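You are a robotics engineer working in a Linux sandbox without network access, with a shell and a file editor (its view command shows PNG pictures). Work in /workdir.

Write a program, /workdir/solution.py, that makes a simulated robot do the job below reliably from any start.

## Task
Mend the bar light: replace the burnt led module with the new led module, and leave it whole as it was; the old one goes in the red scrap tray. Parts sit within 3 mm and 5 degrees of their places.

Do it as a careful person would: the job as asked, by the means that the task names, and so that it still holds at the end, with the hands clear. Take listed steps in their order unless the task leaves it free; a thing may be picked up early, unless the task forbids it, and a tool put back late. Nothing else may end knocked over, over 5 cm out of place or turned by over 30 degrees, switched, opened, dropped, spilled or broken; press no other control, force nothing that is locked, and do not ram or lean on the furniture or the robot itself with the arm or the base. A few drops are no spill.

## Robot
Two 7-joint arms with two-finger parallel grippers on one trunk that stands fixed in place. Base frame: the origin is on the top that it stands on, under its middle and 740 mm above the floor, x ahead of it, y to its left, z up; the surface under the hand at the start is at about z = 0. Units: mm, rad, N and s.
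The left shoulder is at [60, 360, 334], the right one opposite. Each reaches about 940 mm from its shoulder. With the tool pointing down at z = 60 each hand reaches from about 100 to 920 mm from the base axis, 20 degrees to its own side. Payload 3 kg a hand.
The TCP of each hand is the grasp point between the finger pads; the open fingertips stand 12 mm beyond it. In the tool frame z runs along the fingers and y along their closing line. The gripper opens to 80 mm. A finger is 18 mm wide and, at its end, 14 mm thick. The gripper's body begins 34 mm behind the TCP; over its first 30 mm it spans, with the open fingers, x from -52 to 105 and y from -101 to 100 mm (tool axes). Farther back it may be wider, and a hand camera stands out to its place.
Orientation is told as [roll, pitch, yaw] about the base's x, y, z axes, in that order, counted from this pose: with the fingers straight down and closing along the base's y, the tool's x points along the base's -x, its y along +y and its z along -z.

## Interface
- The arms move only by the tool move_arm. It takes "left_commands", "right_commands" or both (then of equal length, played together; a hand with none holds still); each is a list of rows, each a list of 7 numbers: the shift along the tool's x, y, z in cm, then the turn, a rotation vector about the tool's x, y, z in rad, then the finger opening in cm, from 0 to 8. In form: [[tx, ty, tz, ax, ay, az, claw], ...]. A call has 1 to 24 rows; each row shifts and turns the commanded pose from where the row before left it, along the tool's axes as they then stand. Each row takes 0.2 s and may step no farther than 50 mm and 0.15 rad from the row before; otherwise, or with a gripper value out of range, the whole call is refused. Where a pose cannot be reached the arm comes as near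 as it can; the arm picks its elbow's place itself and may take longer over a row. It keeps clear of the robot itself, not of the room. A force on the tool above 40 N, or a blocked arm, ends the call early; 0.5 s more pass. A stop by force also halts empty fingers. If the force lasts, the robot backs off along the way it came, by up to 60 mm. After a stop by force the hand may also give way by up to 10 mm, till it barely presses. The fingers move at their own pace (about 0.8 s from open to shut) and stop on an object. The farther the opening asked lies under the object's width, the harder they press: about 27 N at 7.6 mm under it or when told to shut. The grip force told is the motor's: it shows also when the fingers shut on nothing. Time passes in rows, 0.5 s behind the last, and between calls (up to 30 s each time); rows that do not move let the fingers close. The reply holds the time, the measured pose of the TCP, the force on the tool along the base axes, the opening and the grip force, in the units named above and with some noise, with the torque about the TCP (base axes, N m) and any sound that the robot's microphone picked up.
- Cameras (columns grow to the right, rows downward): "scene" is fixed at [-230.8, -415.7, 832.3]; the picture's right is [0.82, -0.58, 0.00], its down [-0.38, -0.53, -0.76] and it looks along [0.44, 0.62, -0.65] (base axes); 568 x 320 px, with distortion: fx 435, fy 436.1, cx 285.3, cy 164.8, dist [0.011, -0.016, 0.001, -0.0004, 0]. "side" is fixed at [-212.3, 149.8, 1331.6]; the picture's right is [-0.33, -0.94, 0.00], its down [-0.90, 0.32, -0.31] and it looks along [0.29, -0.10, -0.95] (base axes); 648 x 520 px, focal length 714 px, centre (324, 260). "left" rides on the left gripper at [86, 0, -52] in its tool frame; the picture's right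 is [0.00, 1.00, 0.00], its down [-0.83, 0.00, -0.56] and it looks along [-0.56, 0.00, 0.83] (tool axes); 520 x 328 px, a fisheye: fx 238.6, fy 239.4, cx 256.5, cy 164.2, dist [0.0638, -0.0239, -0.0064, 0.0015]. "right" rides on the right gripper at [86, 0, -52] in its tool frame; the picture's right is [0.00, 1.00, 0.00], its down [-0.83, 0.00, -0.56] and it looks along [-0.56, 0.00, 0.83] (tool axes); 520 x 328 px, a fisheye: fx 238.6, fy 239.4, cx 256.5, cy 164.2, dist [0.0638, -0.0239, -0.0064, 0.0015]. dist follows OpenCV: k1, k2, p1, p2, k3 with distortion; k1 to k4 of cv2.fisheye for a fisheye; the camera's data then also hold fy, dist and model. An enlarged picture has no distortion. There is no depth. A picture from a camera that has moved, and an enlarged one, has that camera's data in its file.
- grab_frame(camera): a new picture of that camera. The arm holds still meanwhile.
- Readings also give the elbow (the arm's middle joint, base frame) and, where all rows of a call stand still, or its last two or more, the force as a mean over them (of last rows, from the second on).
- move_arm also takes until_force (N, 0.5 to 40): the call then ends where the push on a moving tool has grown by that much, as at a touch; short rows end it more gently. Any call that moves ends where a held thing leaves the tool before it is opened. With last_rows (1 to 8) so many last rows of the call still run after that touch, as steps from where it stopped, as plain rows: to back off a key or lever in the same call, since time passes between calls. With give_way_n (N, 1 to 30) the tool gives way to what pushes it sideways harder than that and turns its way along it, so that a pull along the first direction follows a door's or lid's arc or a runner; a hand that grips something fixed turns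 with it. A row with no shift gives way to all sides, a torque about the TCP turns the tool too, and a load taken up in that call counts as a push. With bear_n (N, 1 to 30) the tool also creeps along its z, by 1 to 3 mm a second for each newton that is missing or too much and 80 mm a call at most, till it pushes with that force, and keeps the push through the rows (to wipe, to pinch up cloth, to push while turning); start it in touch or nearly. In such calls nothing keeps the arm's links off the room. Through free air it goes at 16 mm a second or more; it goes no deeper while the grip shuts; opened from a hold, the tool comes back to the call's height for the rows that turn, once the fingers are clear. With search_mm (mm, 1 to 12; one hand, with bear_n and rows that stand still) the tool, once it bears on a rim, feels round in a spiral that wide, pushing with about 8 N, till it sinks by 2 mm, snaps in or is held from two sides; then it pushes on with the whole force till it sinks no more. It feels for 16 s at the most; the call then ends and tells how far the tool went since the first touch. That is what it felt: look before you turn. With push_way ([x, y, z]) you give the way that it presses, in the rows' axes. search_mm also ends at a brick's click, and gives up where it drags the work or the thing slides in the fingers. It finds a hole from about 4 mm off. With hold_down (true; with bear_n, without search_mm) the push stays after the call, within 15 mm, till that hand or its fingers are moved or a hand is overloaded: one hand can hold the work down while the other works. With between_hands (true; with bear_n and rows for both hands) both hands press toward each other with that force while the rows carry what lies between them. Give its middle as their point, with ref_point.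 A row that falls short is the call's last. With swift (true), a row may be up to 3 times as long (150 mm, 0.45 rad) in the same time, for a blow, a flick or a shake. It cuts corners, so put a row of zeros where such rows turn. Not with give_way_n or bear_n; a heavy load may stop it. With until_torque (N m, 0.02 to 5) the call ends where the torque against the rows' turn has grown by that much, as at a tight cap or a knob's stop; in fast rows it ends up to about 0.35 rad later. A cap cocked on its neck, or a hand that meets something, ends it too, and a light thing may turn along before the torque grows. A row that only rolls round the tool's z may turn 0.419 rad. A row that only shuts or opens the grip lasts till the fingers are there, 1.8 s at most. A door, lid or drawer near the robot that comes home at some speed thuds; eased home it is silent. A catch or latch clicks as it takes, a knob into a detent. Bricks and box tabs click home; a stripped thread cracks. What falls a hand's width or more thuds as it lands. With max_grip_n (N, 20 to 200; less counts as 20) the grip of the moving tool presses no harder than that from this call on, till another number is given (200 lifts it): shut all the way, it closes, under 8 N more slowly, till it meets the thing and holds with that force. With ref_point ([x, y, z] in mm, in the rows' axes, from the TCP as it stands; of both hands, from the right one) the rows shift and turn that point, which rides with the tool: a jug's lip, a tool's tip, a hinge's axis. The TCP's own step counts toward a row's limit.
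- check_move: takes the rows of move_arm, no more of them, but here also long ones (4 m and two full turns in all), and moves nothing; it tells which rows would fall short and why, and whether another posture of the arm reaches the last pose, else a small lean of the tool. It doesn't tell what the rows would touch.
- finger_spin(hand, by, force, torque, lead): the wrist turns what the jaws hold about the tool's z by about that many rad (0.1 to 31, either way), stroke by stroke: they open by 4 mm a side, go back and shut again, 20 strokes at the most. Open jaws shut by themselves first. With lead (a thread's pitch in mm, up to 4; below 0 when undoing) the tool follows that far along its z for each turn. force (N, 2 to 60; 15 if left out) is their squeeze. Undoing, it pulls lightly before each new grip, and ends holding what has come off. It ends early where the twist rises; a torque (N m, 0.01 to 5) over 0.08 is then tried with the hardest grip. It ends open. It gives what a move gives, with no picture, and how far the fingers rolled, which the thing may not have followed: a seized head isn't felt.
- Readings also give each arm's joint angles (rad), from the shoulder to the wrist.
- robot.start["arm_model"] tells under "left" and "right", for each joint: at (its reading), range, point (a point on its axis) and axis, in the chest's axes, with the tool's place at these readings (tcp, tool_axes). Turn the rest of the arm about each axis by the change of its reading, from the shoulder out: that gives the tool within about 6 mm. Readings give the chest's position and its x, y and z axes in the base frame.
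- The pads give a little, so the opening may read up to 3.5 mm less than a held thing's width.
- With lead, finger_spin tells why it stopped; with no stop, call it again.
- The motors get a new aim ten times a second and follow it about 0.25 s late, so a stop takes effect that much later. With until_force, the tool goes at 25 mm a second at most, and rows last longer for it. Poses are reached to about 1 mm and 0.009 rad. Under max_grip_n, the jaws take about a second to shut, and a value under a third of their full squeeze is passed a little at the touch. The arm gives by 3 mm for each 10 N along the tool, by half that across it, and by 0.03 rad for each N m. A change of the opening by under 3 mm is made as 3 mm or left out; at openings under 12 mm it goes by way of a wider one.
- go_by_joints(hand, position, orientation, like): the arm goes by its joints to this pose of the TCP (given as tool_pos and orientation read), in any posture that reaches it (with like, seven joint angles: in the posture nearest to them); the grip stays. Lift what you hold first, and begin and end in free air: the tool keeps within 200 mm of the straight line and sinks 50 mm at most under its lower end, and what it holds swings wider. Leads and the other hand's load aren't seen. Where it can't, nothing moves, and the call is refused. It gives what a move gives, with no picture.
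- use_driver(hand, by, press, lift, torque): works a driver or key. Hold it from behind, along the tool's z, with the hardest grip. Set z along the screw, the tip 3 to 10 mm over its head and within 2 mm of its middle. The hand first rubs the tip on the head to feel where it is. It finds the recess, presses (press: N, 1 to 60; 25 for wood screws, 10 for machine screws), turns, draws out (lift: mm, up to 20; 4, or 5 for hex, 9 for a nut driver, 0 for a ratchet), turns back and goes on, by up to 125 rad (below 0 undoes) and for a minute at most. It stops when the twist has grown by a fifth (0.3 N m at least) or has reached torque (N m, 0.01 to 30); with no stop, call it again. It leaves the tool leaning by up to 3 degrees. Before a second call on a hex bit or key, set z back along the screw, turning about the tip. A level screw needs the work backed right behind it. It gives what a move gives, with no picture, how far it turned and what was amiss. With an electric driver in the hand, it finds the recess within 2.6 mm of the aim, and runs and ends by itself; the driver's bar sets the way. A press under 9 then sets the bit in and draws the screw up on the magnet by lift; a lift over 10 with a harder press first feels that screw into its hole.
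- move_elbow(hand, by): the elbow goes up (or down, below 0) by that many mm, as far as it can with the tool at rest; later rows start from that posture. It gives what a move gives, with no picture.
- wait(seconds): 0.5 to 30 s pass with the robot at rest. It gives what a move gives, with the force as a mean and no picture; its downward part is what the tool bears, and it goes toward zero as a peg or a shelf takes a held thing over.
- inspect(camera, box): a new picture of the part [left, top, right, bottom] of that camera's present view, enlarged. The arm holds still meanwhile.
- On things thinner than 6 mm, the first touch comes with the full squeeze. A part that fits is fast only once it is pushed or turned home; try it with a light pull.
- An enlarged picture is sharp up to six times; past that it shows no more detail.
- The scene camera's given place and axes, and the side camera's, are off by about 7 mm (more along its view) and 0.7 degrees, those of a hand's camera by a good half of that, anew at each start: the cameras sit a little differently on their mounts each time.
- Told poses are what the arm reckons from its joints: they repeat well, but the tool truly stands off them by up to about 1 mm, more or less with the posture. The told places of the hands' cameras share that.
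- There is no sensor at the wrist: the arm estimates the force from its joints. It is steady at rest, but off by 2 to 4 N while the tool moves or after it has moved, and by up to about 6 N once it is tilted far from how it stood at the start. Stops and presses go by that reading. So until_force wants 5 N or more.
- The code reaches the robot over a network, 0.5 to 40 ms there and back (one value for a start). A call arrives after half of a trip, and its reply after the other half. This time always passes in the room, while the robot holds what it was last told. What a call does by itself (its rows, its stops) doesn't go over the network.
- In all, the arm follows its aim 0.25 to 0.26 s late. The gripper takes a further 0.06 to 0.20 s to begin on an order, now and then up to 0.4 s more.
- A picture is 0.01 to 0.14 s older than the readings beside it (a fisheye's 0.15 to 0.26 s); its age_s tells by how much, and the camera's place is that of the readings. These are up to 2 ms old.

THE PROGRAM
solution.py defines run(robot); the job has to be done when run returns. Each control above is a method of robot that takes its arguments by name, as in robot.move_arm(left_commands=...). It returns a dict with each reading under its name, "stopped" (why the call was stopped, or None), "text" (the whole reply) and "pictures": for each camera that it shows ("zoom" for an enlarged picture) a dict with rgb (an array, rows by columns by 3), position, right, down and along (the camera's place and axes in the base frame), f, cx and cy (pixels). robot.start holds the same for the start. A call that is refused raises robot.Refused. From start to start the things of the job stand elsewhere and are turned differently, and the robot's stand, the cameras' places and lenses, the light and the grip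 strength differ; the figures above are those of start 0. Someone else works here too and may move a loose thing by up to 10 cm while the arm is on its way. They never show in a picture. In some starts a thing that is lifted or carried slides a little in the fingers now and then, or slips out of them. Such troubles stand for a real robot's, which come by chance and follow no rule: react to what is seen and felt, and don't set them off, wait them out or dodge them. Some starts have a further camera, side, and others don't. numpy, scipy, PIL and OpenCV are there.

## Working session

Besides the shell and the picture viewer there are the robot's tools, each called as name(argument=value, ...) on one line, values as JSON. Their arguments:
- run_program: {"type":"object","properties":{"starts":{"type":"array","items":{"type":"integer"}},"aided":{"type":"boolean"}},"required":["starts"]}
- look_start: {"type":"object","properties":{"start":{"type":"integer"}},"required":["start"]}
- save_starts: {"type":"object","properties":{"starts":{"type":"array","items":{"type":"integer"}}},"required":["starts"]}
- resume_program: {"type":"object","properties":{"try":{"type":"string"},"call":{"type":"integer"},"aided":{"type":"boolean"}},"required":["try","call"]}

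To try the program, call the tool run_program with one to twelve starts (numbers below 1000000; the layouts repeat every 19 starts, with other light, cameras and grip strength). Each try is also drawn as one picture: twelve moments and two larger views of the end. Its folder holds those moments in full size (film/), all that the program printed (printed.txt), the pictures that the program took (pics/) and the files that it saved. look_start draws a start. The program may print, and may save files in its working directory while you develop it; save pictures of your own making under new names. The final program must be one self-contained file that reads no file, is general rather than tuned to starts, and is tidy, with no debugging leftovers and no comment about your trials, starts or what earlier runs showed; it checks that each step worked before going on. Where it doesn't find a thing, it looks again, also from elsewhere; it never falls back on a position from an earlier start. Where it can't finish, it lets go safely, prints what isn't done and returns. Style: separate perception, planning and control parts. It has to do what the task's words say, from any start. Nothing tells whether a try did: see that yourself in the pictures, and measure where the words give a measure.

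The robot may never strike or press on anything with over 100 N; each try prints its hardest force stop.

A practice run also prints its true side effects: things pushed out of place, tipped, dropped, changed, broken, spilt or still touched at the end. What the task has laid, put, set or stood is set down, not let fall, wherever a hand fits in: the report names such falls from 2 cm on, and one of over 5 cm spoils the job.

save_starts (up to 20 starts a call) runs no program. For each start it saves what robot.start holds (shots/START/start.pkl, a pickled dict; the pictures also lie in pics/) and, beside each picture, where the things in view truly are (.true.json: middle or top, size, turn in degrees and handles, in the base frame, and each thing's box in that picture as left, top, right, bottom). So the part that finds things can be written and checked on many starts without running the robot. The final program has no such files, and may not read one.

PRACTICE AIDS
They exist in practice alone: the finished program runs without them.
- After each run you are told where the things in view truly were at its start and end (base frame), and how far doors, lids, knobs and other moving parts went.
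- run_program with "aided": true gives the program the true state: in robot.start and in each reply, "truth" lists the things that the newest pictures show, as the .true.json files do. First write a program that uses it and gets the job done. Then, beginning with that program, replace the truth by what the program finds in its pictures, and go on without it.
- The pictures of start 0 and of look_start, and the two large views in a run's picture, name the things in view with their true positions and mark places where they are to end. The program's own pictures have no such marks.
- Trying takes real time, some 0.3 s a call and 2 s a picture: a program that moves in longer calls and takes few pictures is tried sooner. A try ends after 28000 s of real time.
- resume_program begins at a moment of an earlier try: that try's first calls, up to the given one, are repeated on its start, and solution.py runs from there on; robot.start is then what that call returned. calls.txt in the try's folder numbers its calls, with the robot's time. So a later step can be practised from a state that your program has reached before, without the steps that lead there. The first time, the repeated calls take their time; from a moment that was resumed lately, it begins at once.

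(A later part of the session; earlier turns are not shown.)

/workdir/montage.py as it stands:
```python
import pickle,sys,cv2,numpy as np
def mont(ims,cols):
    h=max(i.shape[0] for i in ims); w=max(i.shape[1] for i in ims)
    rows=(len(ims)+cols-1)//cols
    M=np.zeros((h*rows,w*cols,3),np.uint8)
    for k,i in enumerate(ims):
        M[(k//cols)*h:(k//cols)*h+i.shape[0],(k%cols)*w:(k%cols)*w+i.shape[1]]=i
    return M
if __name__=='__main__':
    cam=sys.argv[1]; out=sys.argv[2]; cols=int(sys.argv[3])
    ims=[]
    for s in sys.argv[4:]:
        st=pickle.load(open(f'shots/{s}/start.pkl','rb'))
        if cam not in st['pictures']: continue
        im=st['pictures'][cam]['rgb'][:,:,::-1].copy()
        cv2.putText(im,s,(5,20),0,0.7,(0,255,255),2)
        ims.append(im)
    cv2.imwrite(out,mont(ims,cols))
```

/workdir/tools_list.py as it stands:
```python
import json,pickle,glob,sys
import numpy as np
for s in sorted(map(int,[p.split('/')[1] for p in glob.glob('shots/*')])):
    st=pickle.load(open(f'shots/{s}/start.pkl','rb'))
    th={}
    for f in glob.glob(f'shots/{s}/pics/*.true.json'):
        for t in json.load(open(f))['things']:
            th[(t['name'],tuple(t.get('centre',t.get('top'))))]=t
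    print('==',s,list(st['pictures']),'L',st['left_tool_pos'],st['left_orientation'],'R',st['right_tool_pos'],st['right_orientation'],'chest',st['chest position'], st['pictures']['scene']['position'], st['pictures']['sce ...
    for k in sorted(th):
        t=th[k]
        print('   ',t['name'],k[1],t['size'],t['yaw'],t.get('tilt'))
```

View /workdir/v/side_a.png

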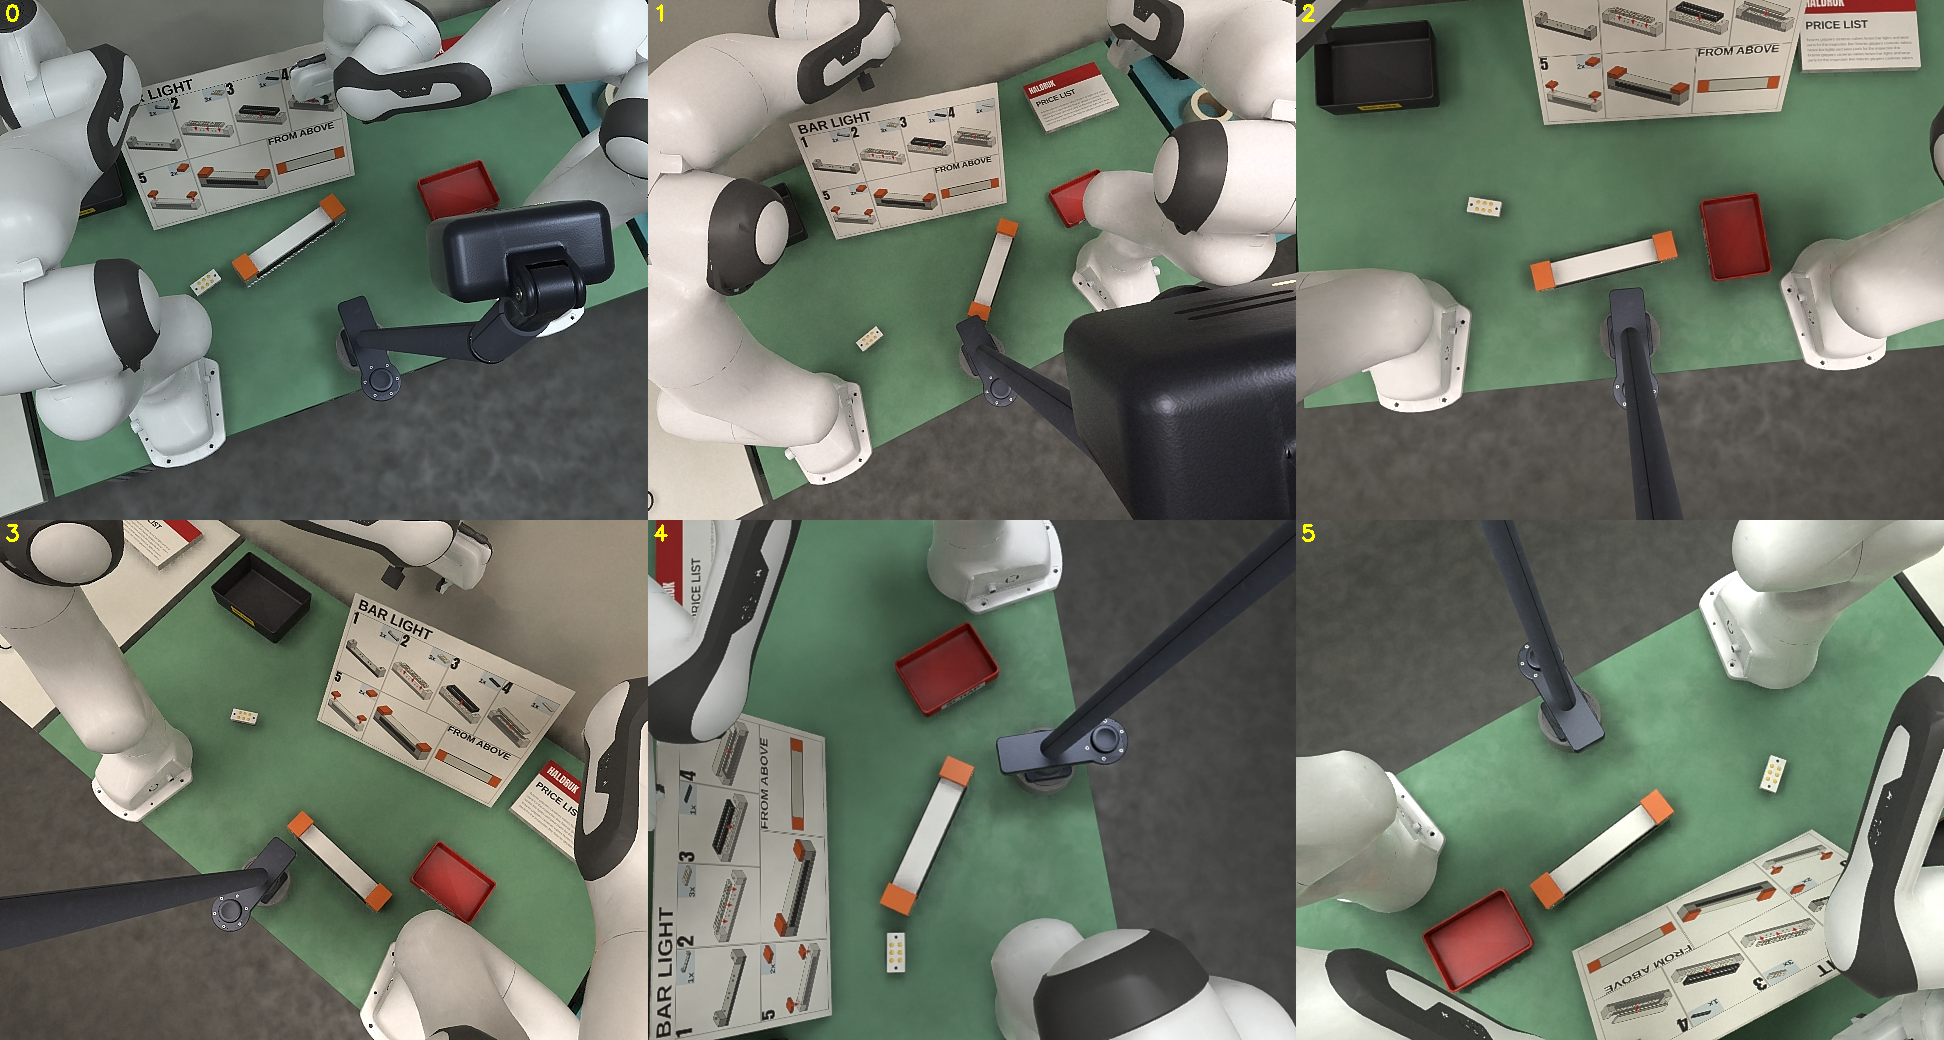

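View /workdir/v/scene_a.png

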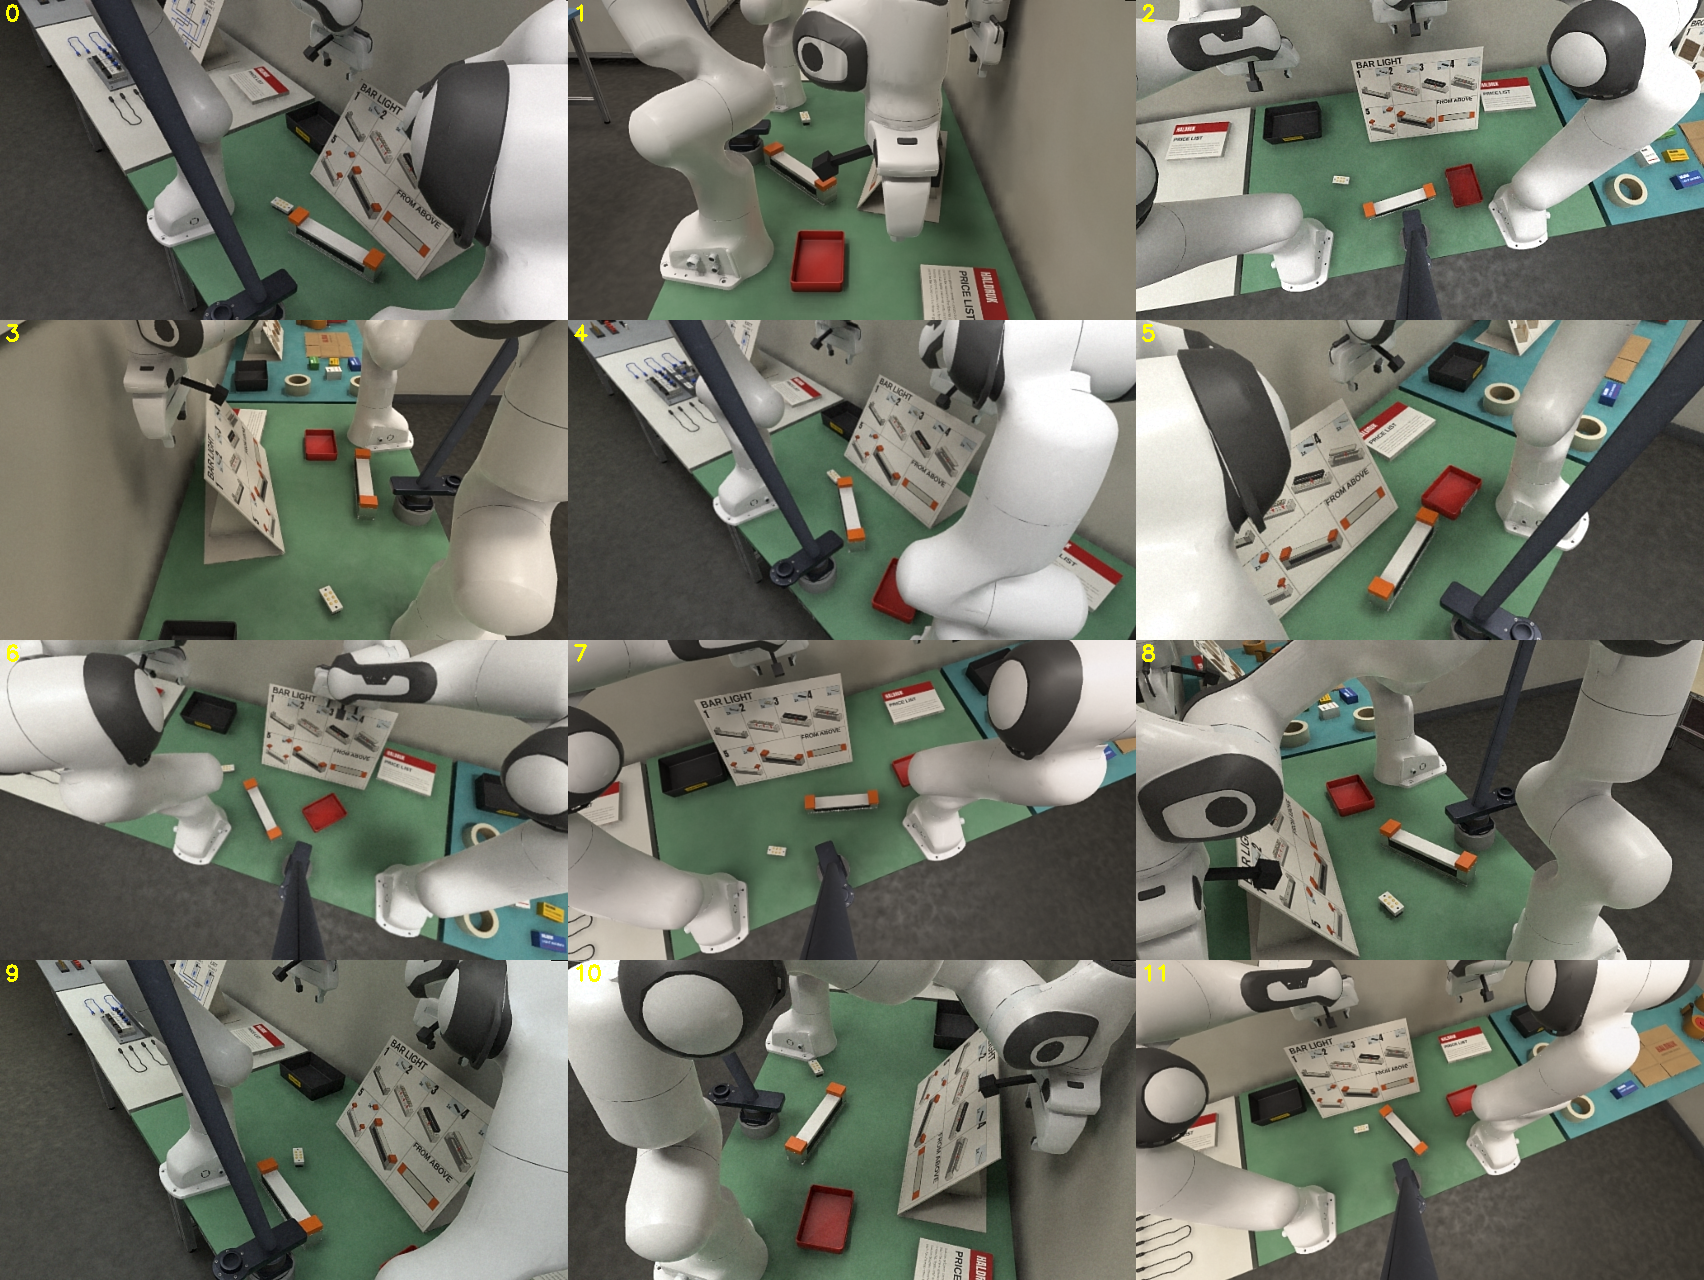

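```bash
cd /workdir; cat > solution.py <<'E'
def run(robot):
    r = robot.inspect(camera="scene", box=[210,40,355,145])
    print(r["text"]); print({k:(v.shape if hasattr(v,'shape') else v) for k,v in r["pictures"]["zoom"].items()})
    for b in ([215,65,290,110],[275,55,350,105],[225,95,300,145],[280,90,350,140],[220,175,310,225],[190,168,222,192]):
        robot.inspect(camera="scene", box=b)
    for b in ([230,0,330,60],[300,0,400,60],[380,0,510,60],[235,45,315,130],[300,45,400,125],[225,215,390,300],[165,190,215,225]):
        robot.inspect(camera="side", box=b)
E
```

```text
(no output)
```

run_program(starts=[2], aided=true)

```text
start 2: the program ran to its end; ended at 0 s after 14 calls; force stops 0; side effects: none; picture: runs/002_start2/film.png
truly, at the start (base frame, mm): bar light housing middle [125.0, 30.0, 26.0], turned -82.0 degrees; led module middle [242.0, 227.0, 17.0], turned -105.0 degrees; glare frame middle [125.0, 30.0, 25.0], turned -82.0 degrees; opal diffuser middle [125.0, 30.0, 36.0], turned -82.0 degrees; end clip middle [110.0, 132.0, 52.0], turned -82.0 degrees; end clip middle [140.0, -72.0, 52.0], turned -82.0 degrees; scrap top [148.0, -196.0, 4.0], turned -177.0 degrees; leaflet middle [470.0, -99.0, 133.0], turned -92.0 degrees; black antistatic tote middle [500.0, 390.0, 28.0], turned -91.0 degrees; module rest middle [242.0, 227.0, 6.0], turned -15.0 degrees
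truly, at the end (base frame, mm): bar light housing middle [125.0, 30.0, 26.0], turned -82.0 degrees; led module middle [242.0, 227.0, 17.0], turned -105.0 degrees; glare frame middle [125.0, 30.0, 25.0], turned -82.0 degrees; opal diffuser middle [125.0, 30.0, 36.0], turned -82.0 degrees; end clip middle [110.0, 132.0, 52.0], turned -82.0 degrees; end clip middle [140.0, -72.0, 52.0], turned -82.0 degrees; scrap top [148.0, -196.0, 4.0], turned -177.0 degrees; leaflet middle [470.0, -99.0, 133.0], turned -92.0 degrees; black antistatic tote middle [500.0, 390.0, 28.0], turned -91.0 degrees; module rest middle [242.0, 227.0, 6.0], turned -15.0 degrees
3.05 times; it has an f, cx and cy of its own
{'position': (3,), 'right': (3,), 'down': (3,), 'along': (3,), 'f': 783.2, 'cx': 292.4, 'cy': 379.3, 'age_s': 0.093, 'rgb': (319, 568, 3)}
```

```bash
cd /workdir; ls -R runs/002_start2 | head -80; cat runs/002_start2/calls.txt
```

```text
runs/002_start2:
calls.txt
film
film.png
pics
printed.txt
solution.py

runs/002_start2/film:
00_0s.png
01_0s.png
02_0s.png
03_0s.png
04_0s.png
05_0s.png
06_0s.png
07_0s.png
08_0s.png
09_0s.png
10_0s.png
11_0s.png

runs/002_start2/pics:
000_left.json
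000_left.png
000_right.json
000_right.png
000_scene.json
000_scene.png
000_side.json
000_side.png
001_zoom.json
001_zoom.png
002_zoom.json
002_zoom.png
003_zoom.json
003_zoom.png
004_zoom.json
004_zoom.png
005_zoom.json
005_zoom.png
006_zoom.json
006_zoom.png
007_zoom.json
007_zoom.png
008_zoom.json
008_zoom.png
009_zoom.json
009_zoom.png
010_zoom.json
010_zoom.png
011_zoom.json
011_zoom.png
012_zoom.json
012_zoom.png
013_zoom.json
013_zoom.png
014_zoom.json
014_zoom.png
1 0.0 s inspect
2 0.1 s inspect
3 0.1 s inspect
4 0.1 s inspect
5 0.1 s inspect
6 0.1 s inspect
7 0.1 s inspect
8 0.1 s inspect
9 0.2 s inspect
10 0.2 s inspect
11 0.2 s inspect
12 0.2 s inspect
13 0.2 s inspect
14 0.3 s inspect
```

```bash
cd /workdir; cat > mm.py <<'E'
import sys,cv2
from montage import mont
out=sys.argv[1]; cols=int(sys.argv[2]); sc=float(sys.argv[3])
ims=[]
for f in sys.argv[4:]:
    im=cv2.imread(f)
    if sc!=1: im=cv2.resize(im,None,fx=sc,fy=sc,interpolation=cv2.INTER_CUBIC if sc>1 else cv2.INTER_AREA)
    cv2.putText(im,f.split('/')[-1][:-4],(3,14),0,0.45,(0,255,255),1)
    ims.append(im)
cv2.imwrite(out,mont(ims,cols))
E
P=runs/002_start2/pics; python3 mm.py v/a.png 3 1 $P/00[2-7]_zoom.png; python3 mm.py v/b.png 3 1 $P/00[89]_zoom.png $P/01[0-3]_zoom.png
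```

```text
(no output)
```

View /workdir/v/a.png

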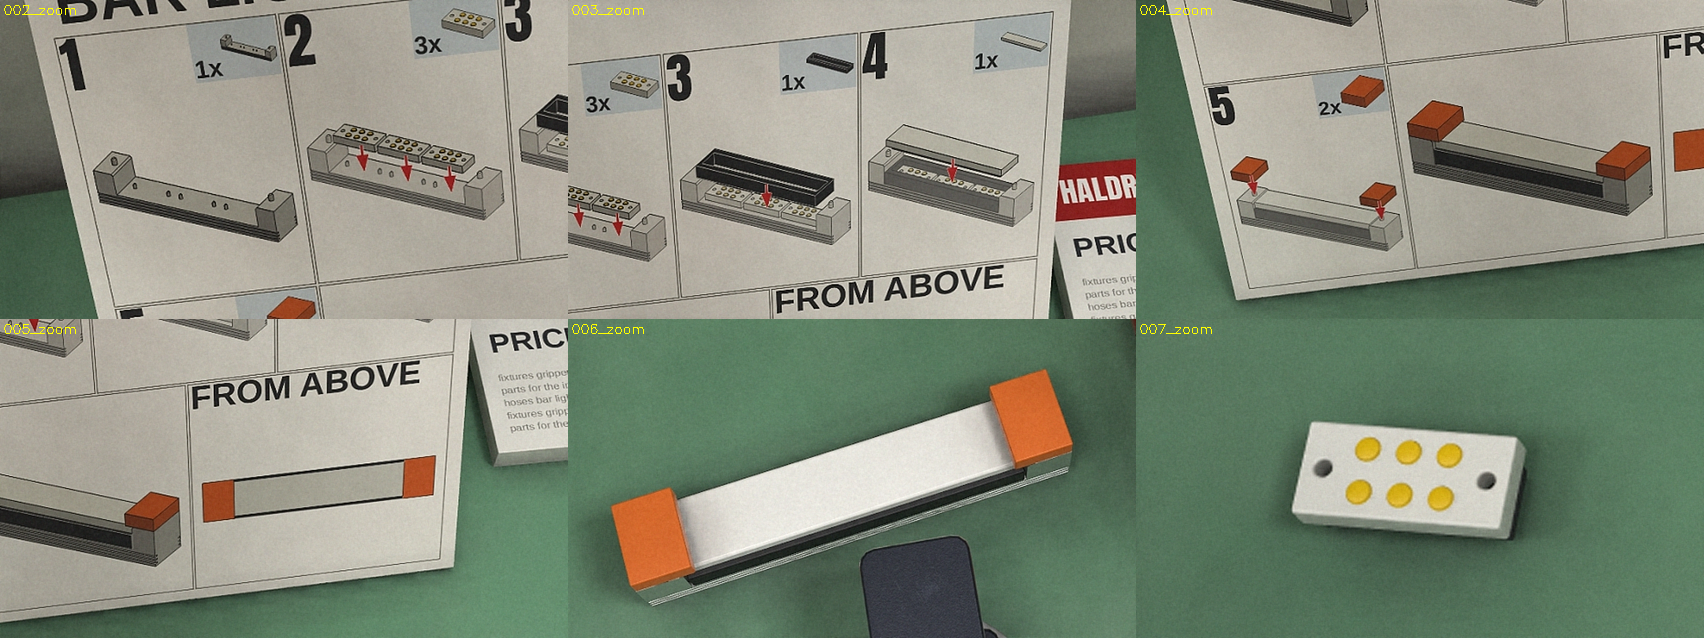

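View /workdir/v/b.png

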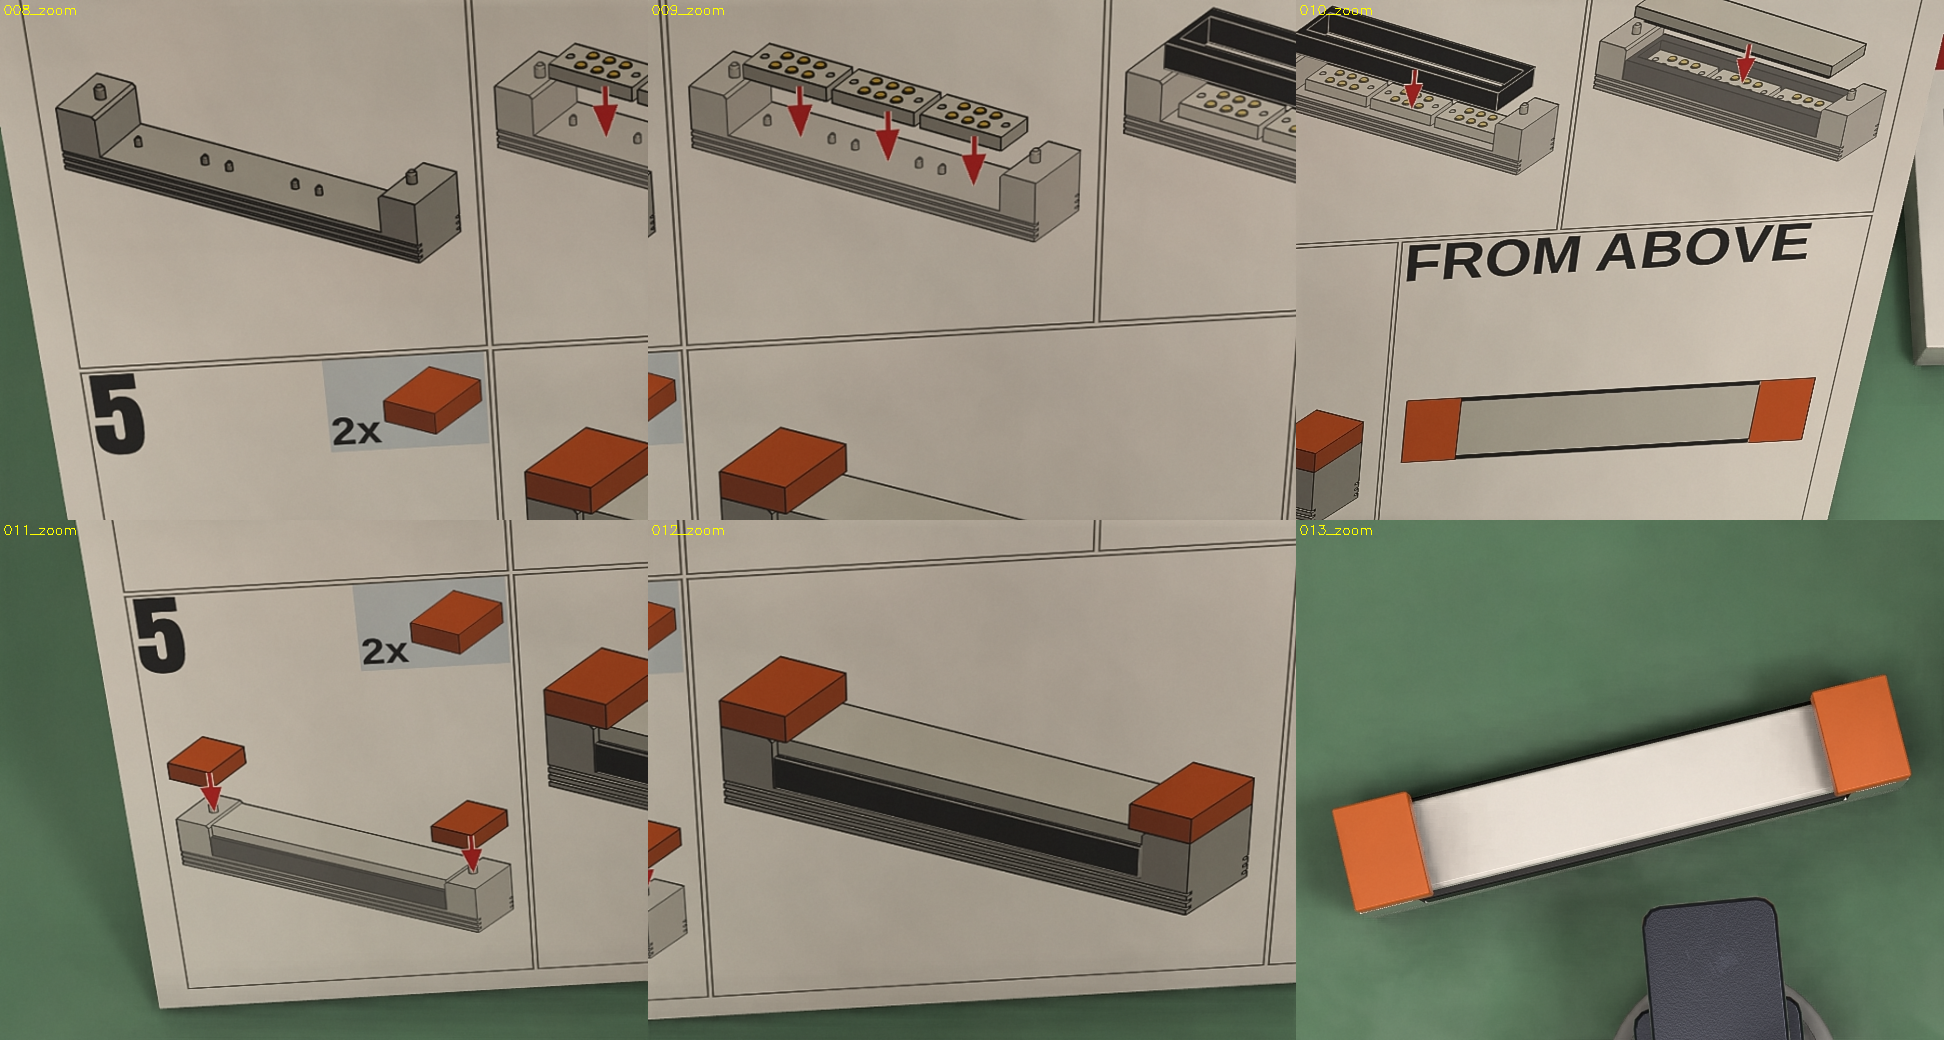

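```bash
cd /workdir
cat > explib.py <<'E'
import numpy as np, math
from scipy.spatial.transform import Rotation as Rot
R0=np.diag([-1.,1,-1])
def rpy2R(o): return Rot.from_euler('xyz',o).as_matrix()@R0
def down(yaw): return rpy2R([0,0,yaw])
class X:
    def __init__(s,robot):
        s.r=robot; s.last=robot.start; s.grip={h:robot.start[h+'_opening']/10 for h in ('left','right')}
        s.grip={h:min(8,v) for h,v in s.grip.items()}
        s.truth=robot.start.get('truth')
    def pose(s,h): return np.array(s.last[h+'_tool_pos'],float), rpy2R(s.last[h+'_orientation'])
    def upd(s,r,tag=''):
        if 'left_tool_pos' in r: s.last=r
        if r.get('truth'): s.truth=r['truth']
        return r
    def show(s,h,tag=''):
        r=s.last
        extra=[l for l in r['text'].split('\n') if not l.startswith(('left_','right_','chest','t:'))]
        print(tag,'t',r['t'],h,r[h+'_tool_pos'],r[h+'_orientation'],'F',r[h+'_ft_force'],'T',r[h+'_torque'],'o',r[h+'_opening'],r[h+'_grasp_force'],'stop',r['stopped'],extra, list(r.get('pictures',{})))
    def rows(s,h,p,R,step=40,rot=0.14,grip=None,frm=None):
        p0,Ra=frm or s.pose(h); p=np.array(p,float)
        rv=Rot.from_matrix(Ra.T@R).as_rotvec()
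        n=max(1,math.ceil(np.linalg.norm(p-p0)/step),math.ceil(np.linalg.norm(rv)/rot))
        g=s.grip[h] if grip is None else grip/10
        out=[];Rc=Ra
        for i in range(n):
            d=Rc.T@((p-p0)/n)/10
            out.append([*map(float,d),*map(float,rv/n),float(g)])
            Rc=Rc@Rot.from_rotvec(rv/n).as_matrix()
        return out
    def go(s,h,p,R=None,step=40,grip=None,still=0,tag='go',**kw):
        if R is None: R=s.pose(h)[1]
        rows=s.rows(h,p,R,step,grip=grip)
        s.grip[h]=rows[0][6]
        rows+=[[0,0,0,0,0,0,s.grip[h]]]*still
        for i in range(0,len(rows),24):
            s.upd(s.r.move_arm(**{h+'_commands':rows[i:i+24]},**kw))
            if s.last['stopped']: break
        s.show(h,tag); return s.last
    def setgrip(s,h,mm,**kw):
        s.grip[h]=mm/10
        s.upd(s.r.move_arm(**{h+'_commands':[[0,0,0,0,0,0,mm/10]]},**kw)); s.show(h,'grip')
    def frame(s,c):
        r=s.r.grab_frame(camera=c)
        if r.get('truth'): s.truth=r['truth']
        return r
    def things(s):
        t=s.truth
        return t['things'] if isinstance(t,dict) else t
    def pt(s):
        for t in s.things():
            if any(k in t['name'] for k in('led','clip','frame','diff','housing')): print('    ',t['name'],t.get('centre'),t['size'],t['yaw'],t.get('tilt'),t.get('foot_top_z'),{k:v for k,v in t.items() if k not in('name','centre','size','yaw','tilt','foot_top_z','box')})
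E
cat > e1.py <<'E'
def run(robot):
    x=X(robot); h='left'
    print(type(x.truth)); x.pt()
    p,R=x.pose(h)
    yaw=math.radians(-72.8)
    c=np.array([241.3,61.7,0]); u=np.array([math.cos(yaw),math.sin(yaw),0])
    x.go(h,[300,250,330],down(-0.6))
    print(x.last['text'])
    x.go(h,c+[0,0,200],down(yaw)); x.frame(h)
    x.go(h,c-103*u+[0,0,110],down(yaw)); x.frame(h)
    x.go(h,c-103*u+[0,0,58],down(yaw),step=20,grip=60); x.frame(h)
    x.setgrip(h,0); x.frame(h)
    for k in range(8):
        p,R=x.pose(h)
        x.go(h,p+[0,0,2],still=3)
    x.frame('side'); x.pt()
    x.go(h,c-103*u+[0,0,100],still=3); x.frame(h); x.frame('side'); x.pt()
    r=robot.check_move(left_commands=x.rows(h,[60,0,60],down(yaw),step=30)); print(r)
E
cat explib.py e1.py > solution.py
```

```text
(no output)
```

run_program(starts=[0], aided=true)

```text
start 0: the program ran to its end; ended at 21 s after 22 calls; force stops 0; side effects: bl clip0 is still touched; picture: runs/003_start0/film.png
truly, at the start (base frame, mm): bar light housing middle [241.0, 62.0, 26.0], turned -73.0 degrees; led module middle [218.0, 242.0, 17.0], turned -71.0 degrees; glare frame middle [241.0, 62.0, 25.0], turned -73.0 degrees; opal diffuser middle [241.0, 62.0, 36.0], turned -73.0 degrees; end clip middle [211.0, 160.0, 52.0], turned -73.0 degrees; end clip middle [272.0, -37.0, 52.0], turned -73.0 degrees; scrap top [230.0, -290.0, 4.0], turned -90.0 degrees; leaflet middle [447.0, 95.0, 133.0], turned -93.0 degrees; black antistatic tote middle [500.0, 440.0, 28.0], turned -91.0 degrees; red scrap tray middle [230.0, -290.0, 15.0], turned -90.0 degrees; module rest middle [218.0, 242.0, 6.0], turned 19.0 degrees; price list book middle [500.0, -410.0, 8.0], turned -94.0 degrees
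truly, at the end (base frame, mm): bar light housing middle [241.0, 62.0, 26.0], turned -73.0 degrees; led module middle [218.0, 242.0, 17.0], turned -71.0 degrees; glare frame middle [241.0, 62.0, 25.0], turned -73.0 degrees; opal diffuser middle [241.0, 62.0, 36.0], turned -73.0 degrees; end clip middle [212.0, 159.0, 78.0], turned -73.0 degrees; end clip middle [272.0, -37.0, 52.0], turned -73.0 degrees; scrap top [230.0, -290.0, 4.0], turned -90.0 degrees; module rest middle [218.0, 242.0, 6.0], turned 19.0 degrees; leaflet middle [447.0, 95.0, 133.0], turned -93.0 degrees; red scrap tray middle [230.0, -290.0, 15.0], turned -90.0 degrees; price list book middle [500.0, -410.0, 8.0], turned -94.0 degrees; black antistatic tote middle [500.0, 440.0, 28.0], turned -91.0 degrees
[]
     bar light housing [241.0, 62.0, 26.0] [238.0, 44.0, 52.0] -73.0 0 [0.0, 52.0] {}
     led module [218.0, 242.0, 17.0] [56.0, 26.0, 10.0] -71.0 0 [12.0, 22.0] {}
     glare frame [241.0, 62.0, 25.0] [186.0, 44.0, 18.0] -73.0 0 [16.0, 34.0] {}
     opal diffuser [241.0, 62.0, 36.0] [186.0, 38.0, 16.0] -73.0 0 [28.0, 44.0] {}
     end clip [212.0, 159.0, 78.0] [32.0, 44.0, 15.0] -73.0 0 [71.0, 86.0] {}
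     end clip [272.0, -37.0, 52.0] [32.0, 44.0, 15.0] -73.0 0 [44.0, 59.0] {}
{'stopped': None, 'text': "left hand would fall short: row 6, 7, 8 (row 6: the arm would meet the robot's body; short by 18.0 mm and 0.0 rad; no clear posture reaches the last pose from here)", 'left hand would fall short': "row 6, 7, 8 (row 6: the arm would meet the robot's body; short by 18.0 mm and 0.0 rad; no clear posture reaches the last pose from here)", 'truth': [{'name': 'bar light housing', 'centre': [241.0, 62.0, 26.0], 'size': [238.0, 44.0, 52.0], 'yaw': -73.0, 'tilt': 0, 'foot_top_z': [0.0, 52.0]}, {'name': 'led module', 'centre': [218.0, 242.0, 17.0], 'size': [56.0, 26.0, 10.0], 'yaw': -71.0, 'tilt': 0, 'foot_top_z': [12.0, 22.0]}, {'name': 'glare frame', 'centre': [241.0, 62.0, 25.0], 'size': [186.0, 44.0, 18.0], 'yaw': -73.0, 'tilt': 0, 'foot_top_z': [16.0, 34.0]}, {'name': 'opal diffuser', 'centre': [241.0, 62.0, 36.0], 'size': [186.0, 38.0, 16.0], 'yaw': -73.0, 'tilt': 0, 'foot_top_z': [28.0, 44.0]}, {'name': 'end clip', 'centre': [212.0, 159.0, 78.0], 'size': [32.0, 44.0, 15.0], 'yaw': -73.0, 'tilt': 0, 'foot_top_z': [71.0, 86.0]}, {'name': 'end clip', 'centre': [272.0, -37.0, 52.0], 'size': [32.0, 44.0, 15.0], 'yaw': -73.0, 'tilt': 0, 'foot_top_z': [44.0, 59.0]}, {'name': 'scrap', 'top': [230.0, -290.0, 4.0], 'size': [134.0, 94.0], 'yaw': -90.0}, {'name': 'module rest', 'centre': [218.0, 242.0, 6.0], 'size': [20.0, 52.0, 12.0], 'yaw': 19.0, 'tilt': 0, 'foot_top_z': [0.0, 12.0]}, {'name': 'leaflet', 'centre': [447.0, 95.0, 133.0], 'size': [420.0, 193.0, 265.0], 'yaw': -93.0, 'tilt': 0, 'foot_top_z': [0.0, 265.0]}, {'name': 'red scrap tray', 'centre': [230.0, -290.0, 15.0], 'size': [140.0, 100.0, 30.0], 'yaw': -90.0, 'tilt': 0, 'foot_top_z': [0.0, 30.0]}, {'name': 'price list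 book', 'centre': [500.0, -410.0, 8.0], 'size': [210.0, 148.0, 16.0], 'yaw': -94.0, 'tilt': 0, 'foot_top_z': [0.0, 16.0]}, {'name': 'black antistatic tote', 'centre': [500.0, 440.0, 28.0], 'size': [200.0, 140.0, 55.0], 'yaw': -91.0, 'tilt': 0, 'foot_top_z': [0.0, 55.0]}], 'pictures': {}}
```

```bash
cd /workdir; head -60 runs/003_start0/printed.txt | cut -c1-330; ls runs/003_start0/pics | grep png
```

```text
<class 'list'>
     bar light housing [241.0, 62.0, 26.0] [238.0, 44.0, 52.0] -73.0 0 [0.0, 52.0] {}
     led module [218.0, 242.0, 17.0] [56.0, 26.0, 10.0] -71.0 0 [12.0, 22.0] {}
     glare frame [241.0, 62.0, 25.0] [186.0, 44.0, 18.0] -73.0 0 [16.0, 34.0] {}
     opal diffuser [241.0, 62.0, 36.0] [186.0, 38.0, 16.0] -73.0 0 [28.0, 44.0] {}
     end clip [211.0, 160.0, 52.0] [32.0, 44.0, 15.0] -73.0 0 [44.0, 59.0] {}
     end clip [272.0, -37.0, 52.0] [32.0, 44.0, 15.0] -73.0 0 [44.0, 59.0] {}
go t 1.5 left [300.1, 250.3, 330.0] [0.007, -0.005, -0.606] F [-0.1, 1.3, 1.6] T [-0.1, 0.04, 0.22] o 80.1 0.2 stop None ["left joints allow a turn about the tool's z of: [4.363, -2.967]"] []
t: 1.5
left_tool_pos: [300.1, 250.3, 330.0]
left_orientation: [0.007, -0.005, -0.606]
left_ft_force: [-0.1, 1.3, 1.6]
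left_torque: [-0.1, 0.04, 0.22]
left_opening: 80.1
left_grasp_force: 0.2
left_joint angles: [0.319, -0.981, 0.103, 2.868, 0.084, 1.248, -0.257]
left_elbow: [-149.1, 420.0, 578.0]
right_tool_pos: [396.4, -108.4, 249.9]
right_orientation: [0.0, 0.0, 0.0]
right_ft_force: [-0.2, -0.1, 0.2]
right_torque: [-0.01, -0.01, -0.01]
right_opening: 80.1
right_grasp_force: 0.0
right_joint angles: [0.489, -0.271, 0.155, 2.595, 0.056, 0.815, 0.599]
right_elbow: [48.9, -351.2, 659.9]
left joints allow a turn about the tool's z of: [4.363, -2.967]
chest position: [-0.2, -0.0, 333.9]
chest axes: [[1.0, 0.0, 0.0], [0.0, 1.0, 0.0], [0.0, 0.0, 1.0]]
go t 3.2 left [241.0, 60.6, 200.8] [-0.007, 0.007, -1.269] F [1.5, 2.6, 0.1] T [-0.32, -0.01, 0.02] o 80.1 0.2 stop None ["left joints allow a turn about the tool's z of: [4.189, -3.142]"] []
go t 5.9 left [214.1, 150.3, 117.3] [-0.004, -0.004, -1.267] F [-0.2, -0.4, 1.4] T [0.12, -0.23, 0.12] o 80.1 0.0 stop None ['left hand out of reach, approached as far as the arm can: row 4 (row 4: joint 4 at its end (1 is at the shoulder); short by 12.0 mm and 0.0 rad)', "left joints allow a turn about the tool's z of: [2.443, 
go t 7.3 left [210.6, 160.3, 57.5] [-0.004, -0.004, -1.267] F [0.8, 1.8, 1.4] T [-0.17, -0.02, 0.15] o 60.0 0.0 stop None ["left joints allow a turn about the tool's z of: [2.443, -3.316]"] []
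grip t 8.9 left [210.5, 160.2, 57.5] [0.004, 0.0, -1.271] F [1.1, -0.3, 0.1] T [0.3, -0.03, 0.1] o 43.7 27.3 stop None ["left joints allow a turn about the tool's z of: [2.443, -3.316]", 'heard: pop'] []
go t 10.3 left [210.5, 160.4, 59.6] [0.004, 0.0, -1.271] F [1.2, -0.6, 0.4] T [0.31, 0.02, 0.14] o 43.7 27.0 stop None ["left joints allow a turn about the tool's z of: [2.443, -3.316]"] []
go t 11.6 left [210.6, 160.3, 61.5] [0.004, 0.0, -1.271] F [-0.1, 0.4, -0.6] T [0.1, -0.14, 0.11] o 43.7 27.3 stop None ["left joints allow a turn about the tool's z of: [2.443, -3.316]"] []
go t 12.9 left [210.5, 160.3, 63.4] [0.004, 0.0, -1.271] F [1.3, 1.2, -1.7] T [0.02, -0.03, 0.18] o 43.7 27.3 stop None ["left joints allow a turn about the tool's z of: [2.443, -3.316]"] []
go t 14.2 left [210.7, 160.3, 65.9] [0.004, 0.0, -1.271] F [1.2, 1.8, -0.9] T [-0.09, 0.02, 0.11] o 43.7 27.2 stop None ["left joints allow a turn about the tool's z of: [2.443, -3.316]"] []
go t 15.5 left [210.8, 160.3, 67.8] [0.004, 0.0, -1.271] F [-0.9, 1.8, -0.9] T [-0.2, -0.08, 0.05] o 43.7 27.6 stop None ["left joints allow a turn about the tool's z of: [2.443, -3.316]"] []
go t 16.9 left [210.8, 160.2, 69.6] [0.004, 0.0, -1.271] F [0.2, 1.5, -1.1] T [-0.11, 0.15, 0.09] o 43.7 27.2 stop None ["left joints allow a turn about the tool's z of: [2.269, -3.316]"] []
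go t 18.2 left [210.6, 160.4, 71.6] [0.004, 0.0, -1.271] F [0.3, 0.8, -1.4] T [-0.03, 0.12, 0.16] o 43.7 26.6 stop None ["left joints allow a turn about the tool's z of: [2.269, -3.316]"] []
go t 19.5 left [210.6, 160.3, 73.7] [0.004, 0.0, -1.271] F [0.4, 0.6, -1.2] T [-0.1, 0.11, 0.12] o 43.7 26.4 stop None ["left joints allow a turn about the tool's z of: [2.269, -3.316]"] []
     bar light housing [241.0, 62.0, 26.0] [238.0, 44.0, 52.0] -73.0 0 [0.0, 52.0] {}
     led module [218.0, 242.0, 17.0] [56.0, 26.0, 10.0] -71.0 0 [12.0, 22.0] {}
     glare frame [241.0, 62.0, 25.0] [186.0, 44.0, 18.0] -73.0 0 [16.0, 34.0] {}
     opal diffuser [241.0, 62.0, 36.0] [186.0, 38.0, 16.0] -73.0 0 [28.0, 44.0] {}
     end clip [211.0, 160.0, 68.0] [32.0, 44.0, 15.0] -73.0 0 [60.0, 75.0] {}
     end clip [272.0, -37.0, 52.0] [32.0, 44.0, 15.0] -73.0 0 [44.0, 59.0] {}
go t 20.6 left [211.8, 159.3, 84.4] [0.004, 0.0, -1.271] F [-0.8, 1.2, -0.2] T [-0.1, -0.1, 0.1] o 43.7 27.1 stop None ['left hand out of reach, approached as far as the arm can: row 1 (row 1: joint 4 at its end (1 is at the shoulder); short by 16.0 mm and 0.0 rad)', "left joints allow a turn about the tool's z of: [2.269, -3.31
     bar light housing [241.0, 62.0, 26.0] [238.0, 44.0, 52.0] -73.0 0 [0.0, 52.0] {}
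     led module [218.0, 242.0, 17.0] [56.0, 26.0, 10.0] -71.0 0 [12.0, 22.0] {}
     glare frame [241.0, 62.0, 25.0] [186.0, 44.0, 18.0] -73.0 0 [16.0, 34.0] {}
     opal diffuser [241.0, 62.0, 36.0] [186.0, 38.0, 16.0] -73.0 0 [28.0, 44.0] {}
     end clip [212.0, 159.0, 78.0] [32.0, 44.0, 15.0] -73.0 0 [71.0, 86.0] {}
     end clip [272.0, -37.0, 52.0] [32.0, 44.0, 15.0] -73.0 0 [44.0, 59.0] {}
{'stopped': None, 'text': "left hand would fall short: row 6, 7, 8 (row 6: the arm would meet the robot's body; short by 18.0 mm and 0.0 rad; no clear posture reaches the last pose from here)", 'left hand would fall short': "row 6, 7, 8 (row 6: the arm would meet the robot's body; short by 18.0 mm and 0.0 rad; no clear posture r
000_left.png
000_right.png
000_scene.png
000_side.png
003_left.png
006_left.png
008_left.png
010_left.png
021_side.png
023_left.png
024_side.png
```

```bash
cd /workdir; P=runs/003_start0/pics; python3 mm.py v/a.png 3 1.2 $P/003_left.png $P/006_left.png $P/008_left.png $P/010_left.png $P/023_left.png; cat $P/003_left.json; cat runs/003_start0/calls.txt | tr '\n' ';'
```

```text
{"position": [216.0, 143.2, 252.7], "right": [0.9549, 0.297, -0.0065], "down": [0.2503, -0.7924, 0.5564], "along": [0.1601, -0.5329, -0.8309], "f": 238.6, "cx": 256.5, "cy": 164.2, "fy": 239.4, "dist": [0.0638, -0.0239, -0.0064, 0.0015], "model": "fisheye", "age_s": 0.199}1 1.5 s move_arm;2 3.2 s move_arm;3 3.3 s grab_frame;4 5.9 s move_arm;5 6.0 s grab_frame;6 7.3 s move_arm;7 7.3 s grab_frame;8 8.9 s move_arm;9 8.9 s grab_frame;10 10.3 s move_arm;11 11.6 s move_arm;12 12.9 s move_arm;13 14.2 s move_arm;14 15.5 s move_arm;15 16.9 s move_arm;16 18.2 s move_arm;17 19.5 s move_arm;18 19.5 s grab_frame;19 20.6 s move_arm;20 20.7 s grab_frame;21 20.7 s grab_frame;22 20.7 s check_move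;
```

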